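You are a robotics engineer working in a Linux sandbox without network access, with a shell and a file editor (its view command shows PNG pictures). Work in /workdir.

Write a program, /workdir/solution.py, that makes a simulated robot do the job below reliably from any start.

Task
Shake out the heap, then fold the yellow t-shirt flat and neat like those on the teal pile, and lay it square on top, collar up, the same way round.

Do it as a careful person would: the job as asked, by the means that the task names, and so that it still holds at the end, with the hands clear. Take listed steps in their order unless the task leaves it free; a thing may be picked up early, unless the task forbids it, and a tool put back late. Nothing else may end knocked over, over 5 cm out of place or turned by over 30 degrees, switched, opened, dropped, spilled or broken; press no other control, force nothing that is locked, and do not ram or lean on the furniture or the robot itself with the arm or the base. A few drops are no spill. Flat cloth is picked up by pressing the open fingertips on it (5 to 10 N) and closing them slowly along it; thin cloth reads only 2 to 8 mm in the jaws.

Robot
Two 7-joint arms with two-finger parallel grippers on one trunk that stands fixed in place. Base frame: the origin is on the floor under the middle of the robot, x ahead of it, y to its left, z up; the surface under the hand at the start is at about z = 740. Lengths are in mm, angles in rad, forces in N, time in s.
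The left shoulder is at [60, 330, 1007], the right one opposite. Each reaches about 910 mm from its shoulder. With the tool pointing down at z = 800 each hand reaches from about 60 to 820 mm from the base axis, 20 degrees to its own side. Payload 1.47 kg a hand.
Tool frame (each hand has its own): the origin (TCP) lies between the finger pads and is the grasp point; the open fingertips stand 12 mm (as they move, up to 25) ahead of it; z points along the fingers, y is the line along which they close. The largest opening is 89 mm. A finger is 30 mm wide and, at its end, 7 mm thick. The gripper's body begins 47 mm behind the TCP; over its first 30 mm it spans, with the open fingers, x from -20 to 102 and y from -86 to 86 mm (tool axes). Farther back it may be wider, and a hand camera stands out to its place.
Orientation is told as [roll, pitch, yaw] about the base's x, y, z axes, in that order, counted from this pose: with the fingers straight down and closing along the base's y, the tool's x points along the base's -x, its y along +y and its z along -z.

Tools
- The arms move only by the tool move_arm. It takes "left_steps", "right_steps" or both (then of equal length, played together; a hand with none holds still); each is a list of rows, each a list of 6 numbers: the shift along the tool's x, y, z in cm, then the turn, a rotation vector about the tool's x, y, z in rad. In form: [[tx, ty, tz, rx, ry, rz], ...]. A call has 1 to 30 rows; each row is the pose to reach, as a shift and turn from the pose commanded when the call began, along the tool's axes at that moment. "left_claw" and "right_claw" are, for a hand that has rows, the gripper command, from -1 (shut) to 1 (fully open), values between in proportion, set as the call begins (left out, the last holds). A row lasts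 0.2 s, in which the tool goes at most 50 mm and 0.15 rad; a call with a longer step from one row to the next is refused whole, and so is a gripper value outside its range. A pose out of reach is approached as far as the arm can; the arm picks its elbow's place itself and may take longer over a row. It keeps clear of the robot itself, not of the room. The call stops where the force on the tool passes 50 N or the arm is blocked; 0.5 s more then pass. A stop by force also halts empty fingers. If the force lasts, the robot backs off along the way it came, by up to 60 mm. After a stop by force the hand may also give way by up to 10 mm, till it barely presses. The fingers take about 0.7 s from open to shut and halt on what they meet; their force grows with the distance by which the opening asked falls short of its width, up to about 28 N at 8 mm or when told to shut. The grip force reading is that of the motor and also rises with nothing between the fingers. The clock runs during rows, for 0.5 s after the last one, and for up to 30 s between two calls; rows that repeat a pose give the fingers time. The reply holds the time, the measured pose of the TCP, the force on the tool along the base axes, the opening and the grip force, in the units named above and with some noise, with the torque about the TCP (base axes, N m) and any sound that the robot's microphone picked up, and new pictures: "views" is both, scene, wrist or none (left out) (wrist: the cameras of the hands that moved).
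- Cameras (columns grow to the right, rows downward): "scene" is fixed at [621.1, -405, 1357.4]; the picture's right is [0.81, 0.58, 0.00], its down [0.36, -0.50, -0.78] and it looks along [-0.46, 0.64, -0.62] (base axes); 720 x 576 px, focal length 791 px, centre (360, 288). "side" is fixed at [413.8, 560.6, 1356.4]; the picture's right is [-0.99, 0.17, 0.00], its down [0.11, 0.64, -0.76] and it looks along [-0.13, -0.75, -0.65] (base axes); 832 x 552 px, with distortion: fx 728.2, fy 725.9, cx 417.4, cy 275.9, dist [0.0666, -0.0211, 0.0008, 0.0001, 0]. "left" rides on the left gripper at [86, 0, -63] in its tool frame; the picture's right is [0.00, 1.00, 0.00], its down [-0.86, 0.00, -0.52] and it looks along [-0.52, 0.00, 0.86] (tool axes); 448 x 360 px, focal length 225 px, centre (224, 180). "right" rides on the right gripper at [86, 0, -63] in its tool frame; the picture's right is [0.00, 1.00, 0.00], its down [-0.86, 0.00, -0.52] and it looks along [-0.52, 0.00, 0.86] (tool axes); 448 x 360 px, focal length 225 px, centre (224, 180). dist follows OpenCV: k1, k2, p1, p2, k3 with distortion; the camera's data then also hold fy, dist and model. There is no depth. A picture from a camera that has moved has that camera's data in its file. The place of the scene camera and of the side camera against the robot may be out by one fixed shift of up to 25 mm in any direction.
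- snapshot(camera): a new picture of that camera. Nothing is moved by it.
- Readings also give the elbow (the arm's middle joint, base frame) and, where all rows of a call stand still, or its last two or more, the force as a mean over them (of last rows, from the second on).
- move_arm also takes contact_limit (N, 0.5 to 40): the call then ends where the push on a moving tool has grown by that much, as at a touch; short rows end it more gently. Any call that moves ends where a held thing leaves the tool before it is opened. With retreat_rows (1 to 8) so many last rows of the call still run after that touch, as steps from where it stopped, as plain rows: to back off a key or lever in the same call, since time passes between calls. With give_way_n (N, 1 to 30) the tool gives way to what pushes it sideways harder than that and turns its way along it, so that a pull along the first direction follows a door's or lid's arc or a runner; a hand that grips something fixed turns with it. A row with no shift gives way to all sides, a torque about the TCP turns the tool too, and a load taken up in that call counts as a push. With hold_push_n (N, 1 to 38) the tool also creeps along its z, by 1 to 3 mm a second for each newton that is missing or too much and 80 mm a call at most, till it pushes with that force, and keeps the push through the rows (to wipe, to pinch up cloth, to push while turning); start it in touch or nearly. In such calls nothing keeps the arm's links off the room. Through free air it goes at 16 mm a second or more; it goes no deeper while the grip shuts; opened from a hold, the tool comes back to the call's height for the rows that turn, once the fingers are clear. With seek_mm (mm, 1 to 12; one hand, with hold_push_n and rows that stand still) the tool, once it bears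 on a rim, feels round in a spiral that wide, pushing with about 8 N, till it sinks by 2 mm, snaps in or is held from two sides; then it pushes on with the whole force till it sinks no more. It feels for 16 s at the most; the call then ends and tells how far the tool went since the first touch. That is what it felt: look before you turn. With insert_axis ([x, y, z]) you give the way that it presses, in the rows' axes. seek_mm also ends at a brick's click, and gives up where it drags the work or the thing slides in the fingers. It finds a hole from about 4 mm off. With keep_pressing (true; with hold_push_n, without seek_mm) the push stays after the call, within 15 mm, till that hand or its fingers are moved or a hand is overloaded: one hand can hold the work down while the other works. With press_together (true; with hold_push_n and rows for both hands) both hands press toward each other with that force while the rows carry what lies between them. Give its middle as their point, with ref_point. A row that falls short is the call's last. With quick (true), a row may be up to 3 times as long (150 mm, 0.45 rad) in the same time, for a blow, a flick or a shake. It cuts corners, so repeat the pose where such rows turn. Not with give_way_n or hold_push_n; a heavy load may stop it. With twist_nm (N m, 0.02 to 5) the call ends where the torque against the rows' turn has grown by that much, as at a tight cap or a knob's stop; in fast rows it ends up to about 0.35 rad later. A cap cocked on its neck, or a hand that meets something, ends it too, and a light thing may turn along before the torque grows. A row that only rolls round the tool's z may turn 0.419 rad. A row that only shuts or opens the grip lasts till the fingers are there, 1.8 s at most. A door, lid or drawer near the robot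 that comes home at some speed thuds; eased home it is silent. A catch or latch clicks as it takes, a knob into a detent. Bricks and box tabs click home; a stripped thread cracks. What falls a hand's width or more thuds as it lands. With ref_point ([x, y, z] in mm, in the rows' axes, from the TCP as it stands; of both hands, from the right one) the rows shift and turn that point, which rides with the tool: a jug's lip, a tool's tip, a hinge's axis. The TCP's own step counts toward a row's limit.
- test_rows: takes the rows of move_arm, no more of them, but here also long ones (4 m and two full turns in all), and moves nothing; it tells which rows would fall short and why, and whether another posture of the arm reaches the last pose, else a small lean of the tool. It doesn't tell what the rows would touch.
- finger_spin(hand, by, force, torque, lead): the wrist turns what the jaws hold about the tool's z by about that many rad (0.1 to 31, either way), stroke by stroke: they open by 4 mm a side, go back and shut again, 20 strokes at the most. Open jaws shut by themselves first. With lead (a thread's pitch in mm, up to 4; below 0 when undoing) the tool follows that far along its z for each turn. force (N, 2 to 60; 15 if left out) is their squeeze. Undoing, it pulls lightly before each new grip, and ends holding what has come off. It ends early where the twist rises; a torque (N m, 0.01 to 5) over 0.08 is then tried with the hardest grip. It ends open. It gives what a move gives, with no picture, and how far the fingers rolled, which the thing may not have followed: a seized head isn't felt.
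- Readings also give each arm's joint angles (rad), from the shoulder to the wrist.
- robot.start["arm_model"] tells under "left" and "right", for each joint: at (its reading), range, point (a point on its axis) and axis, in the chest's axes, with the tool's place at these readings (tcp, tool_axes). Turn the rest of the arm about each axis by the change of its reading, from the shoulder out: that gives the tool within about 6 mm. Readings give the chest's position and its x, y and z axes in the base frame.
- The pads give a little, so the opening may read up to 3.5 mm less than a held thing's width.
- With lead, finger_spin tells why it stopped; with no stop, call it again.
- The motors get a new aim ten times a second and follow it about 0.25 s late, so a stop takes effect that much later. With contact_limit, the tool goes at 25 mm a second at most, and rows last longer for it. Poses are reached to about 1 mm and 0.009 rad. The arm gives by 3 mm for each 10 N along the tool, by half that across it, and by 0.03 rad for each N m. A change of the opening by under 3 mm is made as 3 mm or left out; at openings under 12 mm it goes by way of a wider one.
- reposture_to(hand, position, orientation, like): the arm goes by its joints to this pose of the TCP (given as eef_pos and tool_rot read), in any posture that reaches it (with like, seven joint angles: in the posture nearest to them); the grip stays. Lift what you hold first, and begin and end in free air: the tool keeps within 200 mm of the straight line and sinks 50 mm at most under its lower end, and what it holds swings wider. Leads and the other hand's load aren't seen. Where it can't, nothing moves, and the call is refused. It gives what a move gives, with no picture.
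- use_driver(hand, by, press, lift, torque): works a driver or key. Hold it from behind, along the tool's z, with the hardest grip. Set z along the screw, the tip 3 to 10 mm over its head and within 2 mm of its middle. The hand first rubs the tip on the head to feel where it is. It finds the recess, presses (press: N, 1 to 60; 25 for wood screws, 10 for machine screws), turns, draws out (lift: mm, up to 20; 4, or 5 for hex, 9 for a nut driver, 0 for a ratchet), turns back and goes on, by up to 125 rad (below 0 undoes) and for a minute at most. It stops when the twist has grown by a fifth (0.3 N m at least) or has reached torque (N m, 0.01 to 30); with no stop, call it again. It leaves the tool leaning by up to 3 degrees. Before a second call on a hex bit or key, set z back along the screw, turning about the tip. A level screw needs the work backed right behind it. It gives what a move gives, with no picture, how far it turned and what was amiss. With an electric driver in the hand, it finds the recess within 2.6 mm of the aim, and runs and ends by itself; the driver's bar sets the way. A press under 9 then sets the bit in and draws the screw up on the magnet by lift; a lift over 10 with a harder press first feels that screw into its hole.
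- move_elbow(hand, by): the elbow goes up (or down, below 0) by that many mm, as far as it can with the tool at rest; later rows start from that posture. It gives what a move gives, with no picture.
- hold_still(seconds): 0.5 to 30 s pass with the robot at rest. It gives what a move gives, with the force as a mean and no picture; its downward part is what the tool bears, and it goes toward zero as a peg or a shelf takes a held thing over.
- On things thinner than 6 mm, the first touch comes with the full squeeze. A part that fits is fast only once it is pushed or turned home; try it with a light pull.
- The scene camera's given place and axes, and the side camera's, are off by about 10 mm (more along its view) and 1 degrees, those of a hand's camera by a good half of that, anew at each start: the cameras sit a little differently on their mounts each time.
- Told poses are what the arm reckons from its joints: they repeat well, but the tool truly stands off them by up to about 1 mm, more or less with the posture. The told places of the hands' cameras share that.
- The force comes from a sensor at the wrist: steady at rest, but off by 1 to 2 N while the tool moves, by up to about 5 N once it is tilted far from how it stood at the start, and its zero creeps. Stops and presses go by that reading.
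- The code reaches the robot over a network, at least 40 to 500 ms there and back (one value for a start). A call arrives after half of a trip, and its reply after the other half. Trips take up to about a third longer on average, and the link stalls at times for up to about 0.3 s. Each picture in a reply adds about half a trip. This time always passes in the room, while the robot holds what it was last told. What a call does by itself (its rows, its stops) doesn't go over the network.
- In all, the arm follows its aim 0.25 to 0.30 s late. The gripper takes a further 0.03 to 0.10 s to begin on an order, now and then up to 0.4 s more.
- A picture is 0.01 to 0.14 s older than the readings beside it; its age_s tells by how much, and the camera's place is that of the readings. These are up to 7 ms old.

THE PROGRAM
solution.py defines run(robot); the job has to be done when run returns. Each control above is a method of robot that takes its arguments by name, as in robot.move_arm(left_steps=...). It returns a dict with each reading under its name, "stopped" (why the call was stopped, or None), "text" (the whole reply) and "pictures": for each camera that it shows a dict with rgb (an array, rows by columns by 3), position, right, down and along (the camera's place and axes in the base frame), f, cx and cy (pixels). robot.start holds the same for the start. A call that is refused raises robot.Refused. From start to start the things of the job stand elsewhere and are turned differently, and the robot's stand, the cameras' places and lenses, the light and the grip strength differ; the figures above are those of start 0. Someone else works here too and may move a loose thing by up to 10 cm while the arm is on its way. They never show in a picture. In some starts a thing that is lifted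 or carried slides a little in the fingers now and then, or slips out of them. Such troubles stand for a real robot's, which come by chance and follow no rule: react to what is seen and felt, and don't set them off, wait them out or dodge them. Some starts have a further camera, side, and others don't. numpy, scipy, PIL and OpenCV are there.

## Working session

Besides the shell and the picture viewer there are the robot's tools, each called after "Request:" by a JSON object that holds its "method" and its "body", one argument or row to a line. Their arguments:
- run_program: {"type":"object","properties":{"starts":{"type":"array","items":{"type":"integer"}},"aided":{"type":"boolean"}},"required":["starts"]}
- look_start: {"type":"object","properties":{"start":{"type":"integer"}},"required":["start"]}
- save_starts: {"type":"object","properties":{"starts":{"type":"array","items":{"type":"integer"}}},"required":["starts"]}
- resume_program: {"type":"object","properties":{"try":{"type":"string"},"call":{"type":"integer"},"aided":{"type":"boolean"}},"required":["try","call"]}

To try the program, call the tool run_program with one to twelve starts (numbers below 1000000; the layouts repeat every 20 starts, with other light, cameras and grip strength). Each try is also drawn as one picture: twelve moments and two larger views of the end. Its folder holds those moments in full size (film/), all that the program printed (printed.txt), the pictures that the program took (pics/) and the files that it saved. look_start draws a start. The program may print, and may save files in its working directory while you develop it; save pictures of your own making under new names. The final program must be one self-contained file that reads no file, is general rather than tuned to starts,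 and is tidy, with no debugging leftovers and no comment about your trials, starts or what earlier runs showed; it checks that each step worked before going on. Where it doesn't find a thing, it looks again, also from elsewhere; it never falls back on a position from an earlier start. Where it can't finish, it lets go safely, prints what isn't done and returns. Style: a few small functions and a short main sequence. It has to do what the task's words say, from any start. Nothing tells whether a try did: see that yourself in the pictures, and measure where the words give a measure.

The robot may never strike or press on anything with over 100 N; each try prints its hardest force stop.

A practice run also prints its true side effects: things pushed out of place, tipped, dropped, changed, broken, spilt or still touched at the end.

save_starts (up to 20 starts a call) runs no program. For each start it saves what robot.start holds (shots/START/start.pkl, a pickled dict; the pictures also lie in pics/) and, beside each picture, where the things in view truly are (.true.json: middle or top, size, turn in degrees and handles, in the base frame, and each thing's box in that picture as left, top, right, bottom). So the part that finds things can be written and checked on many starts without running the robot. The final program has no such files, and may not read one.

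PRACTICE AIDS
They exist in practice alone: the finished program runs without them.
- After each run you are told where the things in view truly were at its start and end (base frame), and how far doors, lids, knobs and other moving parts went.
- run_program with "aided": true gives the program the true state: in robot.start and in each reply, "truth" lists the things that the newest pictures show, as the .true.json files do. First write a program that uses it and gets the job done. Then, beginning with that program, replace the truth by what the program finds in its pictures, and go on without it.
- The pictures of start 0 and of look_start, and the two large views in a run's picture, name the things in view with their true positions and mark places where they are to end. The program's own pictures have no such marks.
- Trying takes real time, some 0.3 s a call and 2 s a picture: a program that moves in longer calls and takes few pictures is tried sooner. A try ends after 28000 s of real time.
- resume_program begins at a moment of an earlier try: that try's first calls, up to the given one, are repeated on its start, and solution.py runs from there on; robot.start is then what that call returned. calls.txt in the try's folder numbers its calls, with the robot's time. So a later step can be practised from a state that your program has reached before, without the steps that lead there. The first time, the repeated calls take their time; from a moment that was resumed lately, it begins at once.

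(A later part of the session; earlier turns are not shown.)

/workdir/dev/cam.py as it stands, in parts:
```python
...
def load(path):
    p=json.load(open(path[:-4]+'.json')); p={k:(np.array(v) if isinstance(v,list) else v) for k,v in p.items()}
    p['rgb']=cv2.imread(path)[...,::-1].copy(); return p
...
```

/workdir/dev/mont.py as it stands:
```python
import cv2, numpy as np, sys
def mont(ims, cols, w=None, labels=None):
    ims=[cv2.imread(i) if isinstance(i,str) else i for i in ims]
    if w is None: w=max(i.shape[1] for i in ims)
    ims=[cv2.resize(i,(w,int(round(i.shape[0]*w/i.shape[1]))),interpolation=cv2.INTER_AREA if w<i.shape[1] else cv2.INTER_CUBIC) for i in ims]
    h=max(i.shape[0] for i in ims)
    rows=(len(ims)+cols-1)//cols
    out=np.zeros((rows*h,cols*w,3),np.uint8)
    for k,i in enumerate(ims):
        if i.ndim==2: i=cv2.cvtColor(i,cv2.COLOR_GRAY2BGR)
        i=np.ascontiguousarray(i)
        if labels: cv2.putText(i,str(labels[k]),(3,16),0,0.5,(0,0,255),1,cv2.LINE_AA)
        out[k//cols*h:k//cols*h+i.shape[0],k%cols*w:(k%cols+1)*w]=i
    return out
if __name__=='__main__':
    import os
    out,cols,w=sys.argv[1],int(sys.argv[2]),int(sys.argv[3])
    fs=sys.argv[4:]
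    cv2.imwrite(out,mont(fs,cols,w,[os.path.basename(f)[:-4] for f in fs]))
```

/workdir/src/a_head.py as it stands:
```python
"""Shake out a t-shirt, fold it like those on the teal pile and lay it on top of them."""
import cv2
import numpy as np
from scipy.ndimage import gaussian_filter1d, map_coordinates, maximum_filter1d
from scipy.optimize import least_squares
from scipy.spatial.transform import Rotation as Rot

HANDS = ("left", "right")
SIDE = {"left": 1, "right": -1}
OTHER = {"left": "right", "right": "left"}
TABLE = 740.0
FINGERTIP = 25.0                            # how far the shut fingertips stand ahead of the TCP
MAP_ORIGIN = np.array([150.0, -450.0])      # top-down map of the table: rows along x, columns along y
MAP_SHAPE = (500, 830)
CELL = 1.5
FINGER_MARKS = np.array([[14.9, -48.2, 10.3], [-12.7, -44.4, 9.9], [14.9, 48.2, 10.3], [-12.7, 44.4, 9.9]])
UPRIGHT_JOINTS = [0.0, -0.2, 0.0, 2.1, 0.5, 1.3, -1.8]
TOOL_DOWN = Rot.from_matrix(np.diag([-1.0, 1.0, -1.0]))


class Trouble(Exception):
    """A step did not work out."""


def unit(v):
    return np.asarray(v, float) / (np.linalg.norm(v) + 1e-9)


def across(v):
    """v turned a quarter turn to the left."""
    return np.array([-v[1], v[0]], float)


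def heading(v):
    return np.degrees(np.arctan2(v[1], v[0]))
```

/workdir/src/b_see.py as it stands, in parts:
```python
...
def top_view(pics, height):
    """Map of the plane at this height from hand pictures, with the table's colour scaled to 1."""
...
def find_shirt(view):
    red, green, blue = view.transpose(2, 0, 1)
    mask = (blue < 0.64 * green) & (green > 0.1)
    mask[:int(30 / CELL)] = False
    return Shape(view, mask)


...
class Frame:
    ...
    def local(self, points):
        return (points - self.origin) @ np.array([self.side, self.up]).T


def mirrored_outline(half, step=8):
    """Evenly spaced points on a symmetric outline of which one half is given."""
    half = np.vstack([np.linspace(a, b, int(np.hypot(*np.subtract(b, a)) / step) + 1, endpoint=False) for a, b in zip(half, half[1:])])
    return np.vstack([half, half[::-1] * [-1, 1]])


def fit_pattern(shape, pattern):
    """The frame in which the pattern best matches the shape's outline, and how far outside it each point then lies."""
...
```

View /workdir/view/a.jpg

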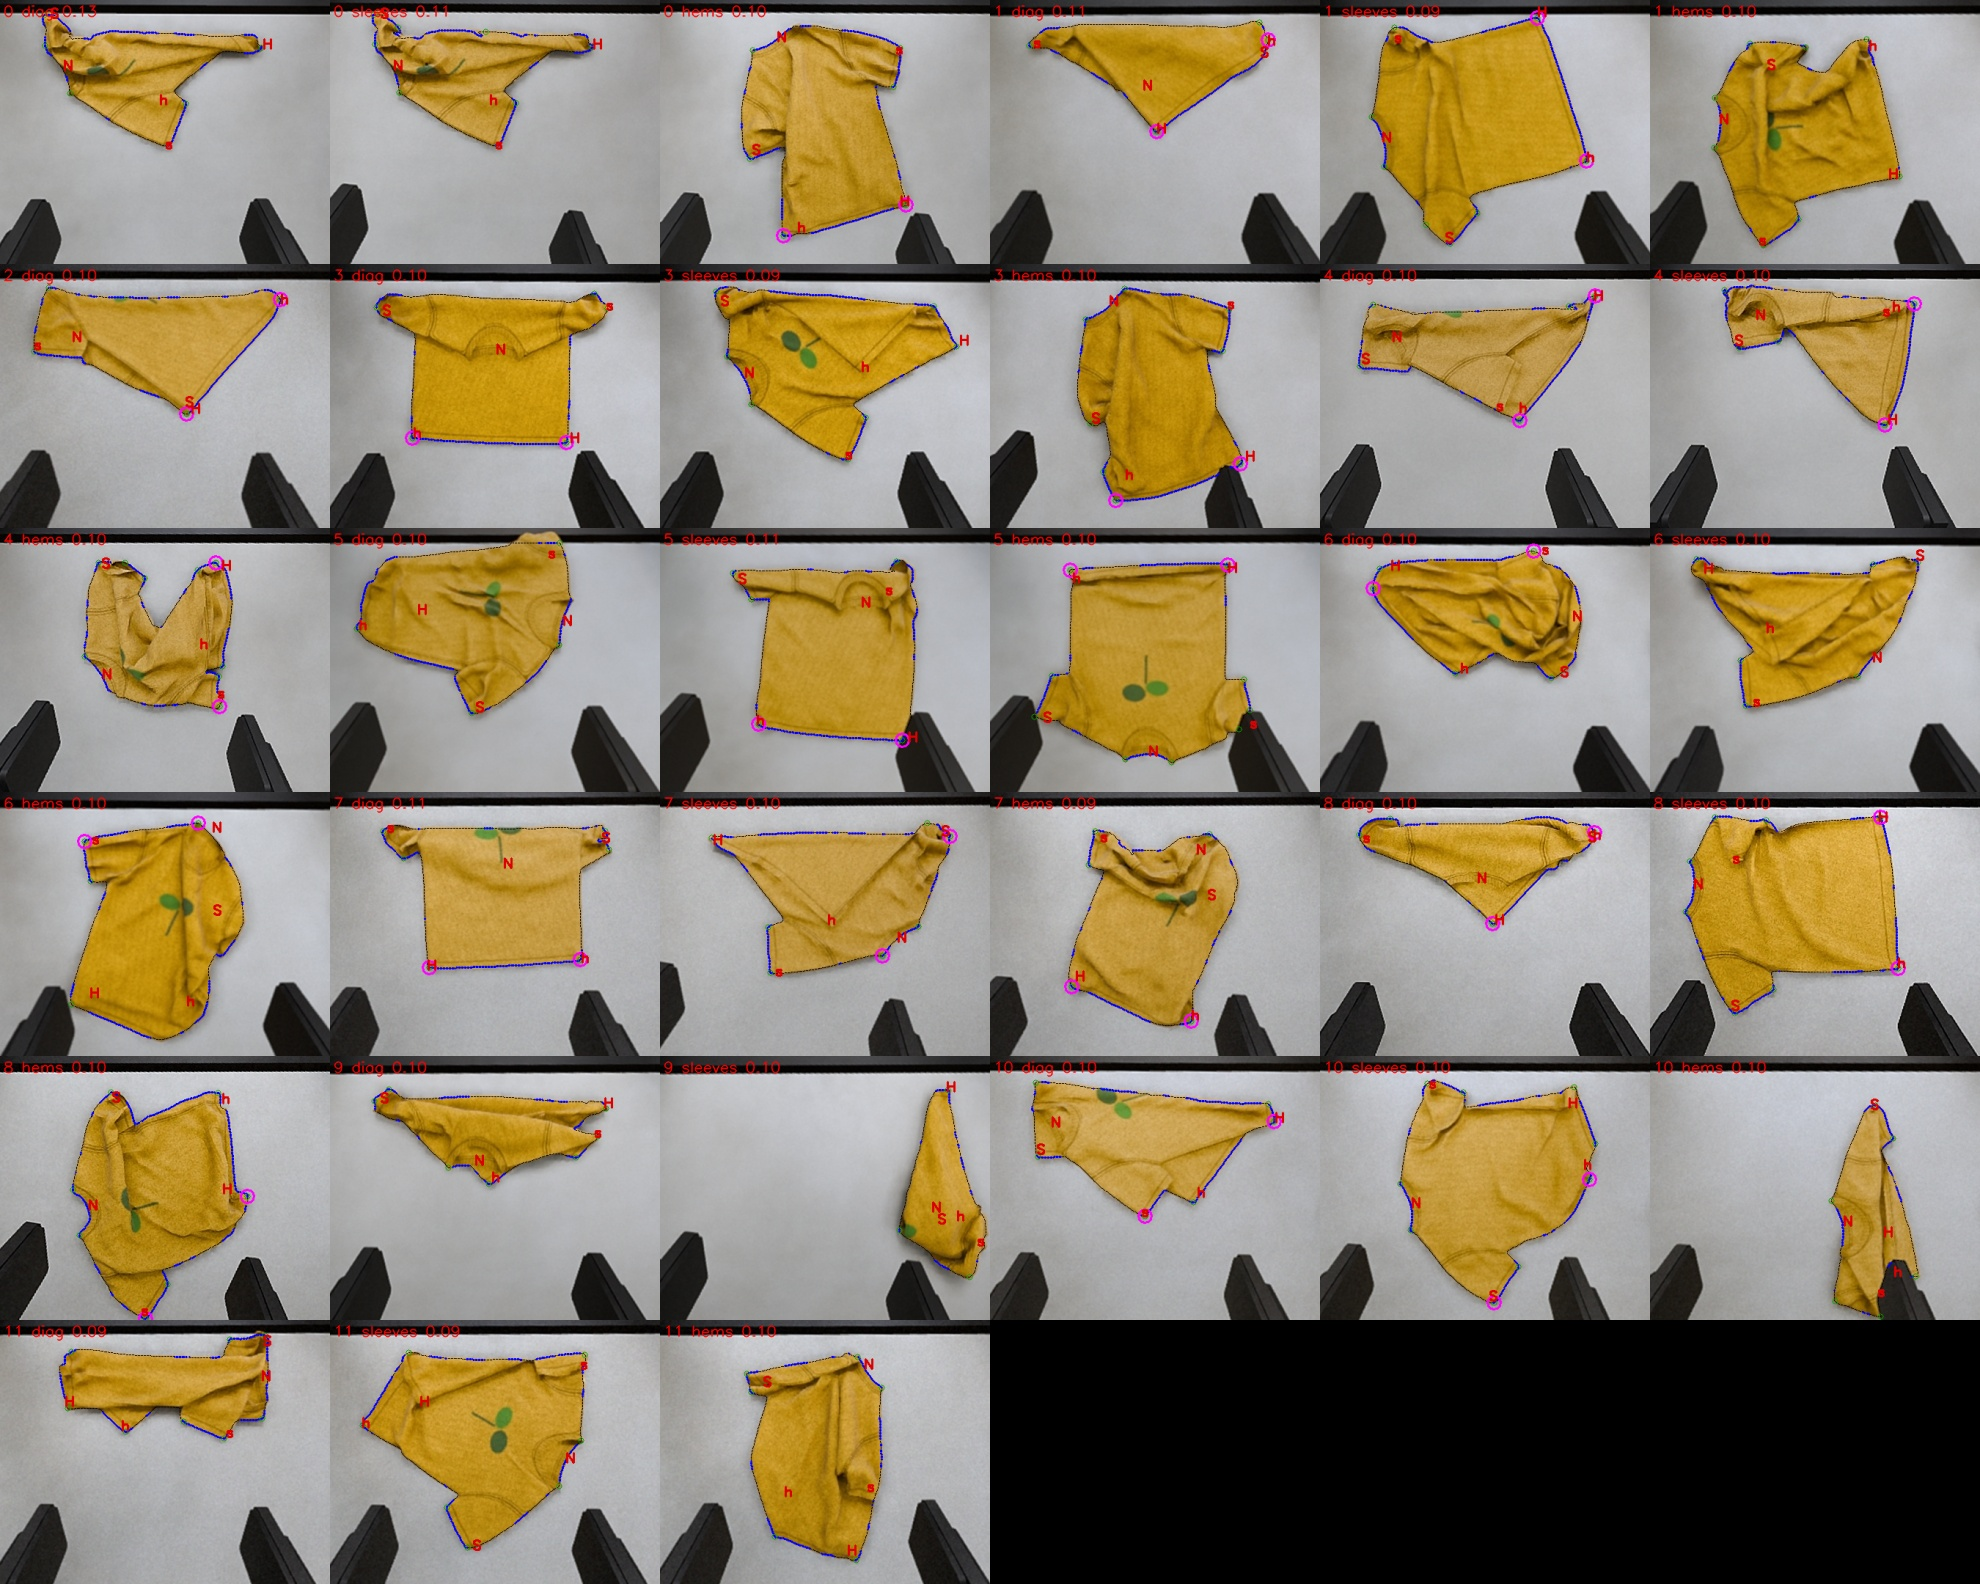

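```bash
cd /workdir; python3 dev/kv.py 011 'start,hem,flat,side1,side2,half' 3 640; sed -n 1,44p runs/011_start7/log.txt | cut -c1-200
```

```text
#1 look t=72.8 wall=3 l:[ 470  240 1042] w88.8 F[ 0 -1  0] r:[ 469 -241 1043] w88.8 F[-1  0  0]
#2 look/elbow_up t=75.7 wall=6 l:[ 470  240 1042] w88.8 F[0 0 0] r:[ 469 -241 1043] w88.8 F[-1  0  0]
#3 look/elbow_up t=78.1 wall=8 l:[ 470  240 1042] w88.8 F[0 0 0] r:[ 469 -240 1043] w88.8 F[0 0 0]
#5 keep start own [[513, -131, 743], [499, 183, 749], [252, 225, 741], [232, -214, 741]] neck [305.0, 24.0, 742.0] open 0.67 top 767.0
#6 spread/pinch t=84.8 wall=17 l:[487 160 774] w30.5 F[0 0 0] r:[ 501 -109  774] w29.5 F[0 0 0]
#7 spread/pinch t=86.9 wall=31 l:[488 160 767] w30.5 F[-1  0  7] r:[ 502 -108  767] w30.0 F[-2 -1  8]
#8 spread/pinch t=93.2 wall=83 l:[488 159 767] w3.1 F[-2  0  8] r:[ 502 -108  767] w4.1 F[-2 -1  8]
#9 spread t=97.1 wall=112 l:[ 567   21 1214] w2.9 F[ 0 -1 -1] r:[ 328   14 1216] w3.6 F[ 0  0 -1]
#10 spread t=99.2 wall=122 l:[ 589   20 1216] w2.9 F[-2 -1  0] r:[ 303   14 1219] w3.6 F[2 0 0] 
      !stopped in row 5 (left hand): the force on the tool changed by as much as was asked; the commanded pose now lies on the row's line, as far along as the tool got
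span 288.0857325995828
#11 spread t=101.2 wall=135 l:[ 586   20 1217] w2.9 F[-1  0 -1] r:[ 306   15 1219] w3.6 F[ 2  0 -1]
#12 spread t=106.1 wall=165 l:[ 572 -195  770] w2.9 F[-2  0  0] r:[ 286 -197  770] w3.6 F[2 0 0]
#13 spread/release t=107.4 wall=174 l:[ 572 -194  772] w33.6 F[ 1 -1  2] r:[ 286 -196  770] w33.6 F[0 0 0]
#14 spread/release t=109.4 wall=182 l:[ 570 -232  839] w34.1 F[0 0 0] r:[ 287 -236  840] w33.6 F[0 0 0]
#15 look t=112.7 wall=185 l:[ 467  240 1041] w88.8 F[0 0 0] r:[ 471 -240 1041] w88.8 F[-1  0  0]
#16 look/elbow_up t=114.4 wall=187 l:[ 467  240 1040] w88.8 F[ 0  0 -1] r:[ 471 -240 1041] w88.8 F[0 0 0]
#17 look/elbow_up t=116.0 wall=189 l:[ 467  240 1041] w88.8 F[0 0 0] r:[ 471 -239 1041] w88.8 F[0 0 0]
#19 keep hem own [[279, -220, 742], [597, -224, 749], [606, 90, 741], [276, 85, 741]] neck [432.0, 198.0, 742.0] open 0.94 top 772.0
[ 440.1040719  -222.23634913] [-0.00641389  0.99997943] 53.111263 front True
#20 spread/pinch t=120.7 wall=196 l:[303 150 774] w30.5 F[0 0 0] r:[570 152 774] w29.5 F[0 0 0]
#21 spread/pinch t=122.8 wall=210 l:[305 149 767] w27.1 F[-1 -1  8] r:[571 152 769] w30.0 F[-1 -2  8]
#22 spread/pinch t=129.2 wall=263 l:[305 149 767] w2.9 F[0 0 6] r:[572 152 768] w4.3 F[ 0 -1  7]
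#23 spread t=133.1 wall=296 l:[ 450  139 1182] w2.4 F[0 0 0] r:[ 451 -106 1183] w4.1 F[0 0 0]
#24 spread t=135.2 wall=309 l:[ 450  161 1183] w2.4 F[ 0 -3  0] r:[ 450 -129 1184] w4.1 F[0 2 0] 
      !stopped in row 5 (left hand): the force on the tool changed by as much as was asked; the commanded pose now lies on the row's line, as far along as the tool got
span 283.9009729325514
#25 spread t=137.9 wall=326 l:[ 450  157 1185] w2.4 F[ 0 -2  0] r:[ 452 -127 1183] w4.1 F[0 1 0]
#28 spread t=143.5 wall=367 l:[301 158 772] w2.4 F[ 1 -2  3] r:[ 301 -128  771] w4.1 F[1 2 2]
#31 spread/release t=146.3 wall=390 l:[300 158 771] w33.6 F[ 0 -1  0] r:[ 299 -129  771] w34.1 F[0 0 0]
#34 spread/release t=148.8 wall=407 l:[260 158 841] w33.6 F[0 0 0] r:[ 259 -129  841] w34.1 F[0 0 0]
#35 look t=154.3 wall=416 l:[ 470  242 1041] w88.8 F[0 0 0] r:[ 471 -241 1042] w88.8 F[-1  1  0]
#36 look/elbow_up t=157.0 wall=419 l:[ 470  242 1042] w88.8 F[0 0 0] r:[ 471 -241 1042] w88.8 F[-1  0  0]
#38 keep flat own [[663, 190, 743], [665, -128, 744], [372, -192, 746], [369, 227, 746]] neck [249.0, 22.0, 742.0] open 0.93 top 768.0
#39 side_fold/pinch t=161.6 wall=428 l:[ 373 -178  772] w29.5 F[0 0 0] r:[ 646 -115  775] w30.5 F[0 0 0]
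#40 side_fold/pinch t=163.2 wall=436 l:[ 374 -179  767] w30.0 F[0 0 8] r:[ 647 -114  766] w30.7 F[-2  0  7]
#41 side_fold/pinch t=165.9 wall=464 l:[ 375 -178  767] w4.1 F[0 0 6] r:[ 647 -114  767] w4.1 F[0 1 6]
#42 side_fold/fold_over t=169.1 wall=489 l:[370  42 774] w4.1 F[ 0 -1  0] r:[644 -30 772] w4.1 F[0 0 2]
#43 fold_over/release t=170.6 wall=499 l:[370  42 774] w34.1 F[0 0 0] r:[644 -30 771] w34.1 F[0 0 0]
#44 fold_over/release t=172.5 wall=510 l:[370  82 844] w34.1 F[0 0 0] r:[643  10 841] w34.1 F[0 0 0]
#45 look t=175.9 wall=513 l:[ 470  240 1043] w88.8 F[0 0 0] r:[ 470 -240 1043] w88.3 F[-1  0  0]
#46 look/elbow_up t=177.5 wall=515 l:[ 470  241 1042] w88.8 F[0 0 0] r:[ 470 -240 1043] w88.3 F[-1  0  0]
#48 keep side1 own [[671, 179, 744], [661, -5, 755], [365, 71, 761], [372, 230, 741]] neck [251.0, 24.0, 743.0] open 0.73 top 775.0
#49 side_fold/pinch t=182.0 wall=523 l:[650 165 775] w29.5 F[ 0 -1  0] r:[373 221 774] w30.0 F[0 0 0]
```

View /workdir/view/a.jpg

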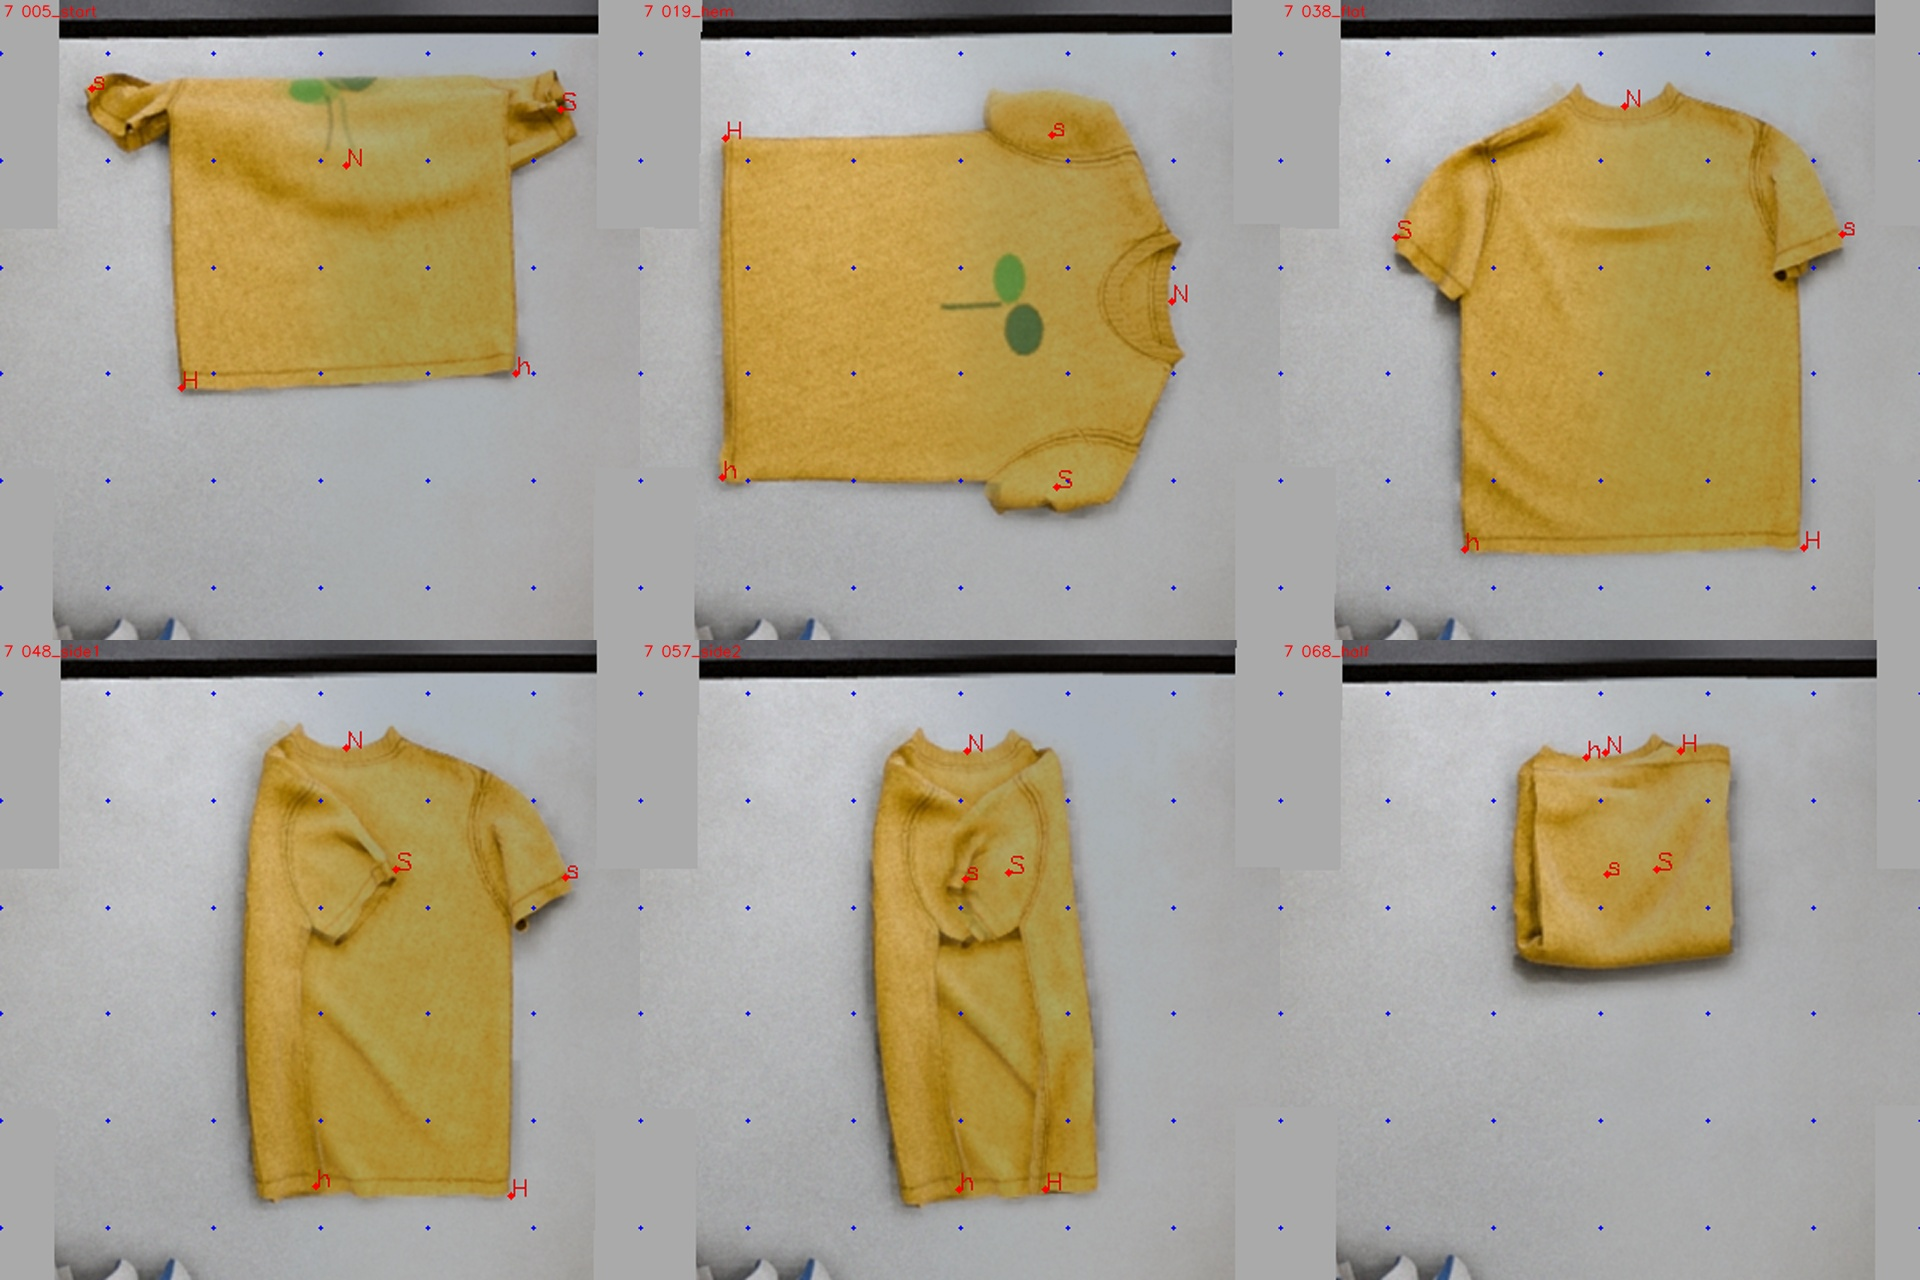

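```bash
cd /workdir; cat > dev/t_top.py <<'E'
import sys,glob,pickle,os,time; sys.path.insert(0,'/workdir/dev')
exec(open('/workdir/src/a_head.py').read()+open('/workdir/src/b_see.py').read())
BODY=mirrored_outline([(0,0),(160,0),(160,200)])
SHIRT = mirrored_outline([(0, 0), (160, 0), (160, 238), (197, 232), (245, 320), (128, 390), (55, 425), (0, 412)])
for f in ['011_start7/k019_hem','011_start7/k038_flat']:
    k=pickle.load(open(f'/workdir/runs/{f}.pkl','rb'))
    sh=find_shirt(top_view(k['pics'],743)); fr,m=fit_pattern(sh,SHIRT)
    p=fr.local(sh.outline); print(f,sh.area, 'hem',np.percentile(p[(abs(p[:,0])<140)&(p[:,1]<50),1],[5,50,95]),'side',np.percentile(abs(p[(p[:,1]>20)&(p[:,1]<200),0]),[5,50,95]))
    t=p[p[:,1]>300]; t=t[np.argsort(t[:,0])]
    cs=np.array([0,15,25,35,40,45,50,55,60,70,85,100,115,130,145,160])
    for s in (1,-1): print(np.round(np.interp(s*cs,t[:,0],t[:,1])))
E
python3 dev/t_top.py
```

```text
011_start7/k019_hem 139356.0 hem [-2.36864029 -0.28716895  1.09335738] side [158.78887892 160.09581501 162.48944029]
[416. 416. 416. 418. 419. 420. 422. 425. 426. 419. 410. 403. 398. 393.
 387. 379.]
[416. 418. 420. 424. 427. 428. 425. 421. 418. 413. 407. 400. 394. 388.
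 382. 373.]
011_start7/k038_flat 138296.25 hem [-2.68505183 -1.34304246  1.97416124] side [156.56614842 157.67768562 158.65266194]
[414. 414. 417. 422. 425. 429. 431. 427. 423. 417. 409. 402. 396. 388.
 381. 374.]
[414. 418. 423. 433. 433. 429. 426. 424. 422. 419. 415. 410. 404. 397.
 387. 372.]
```

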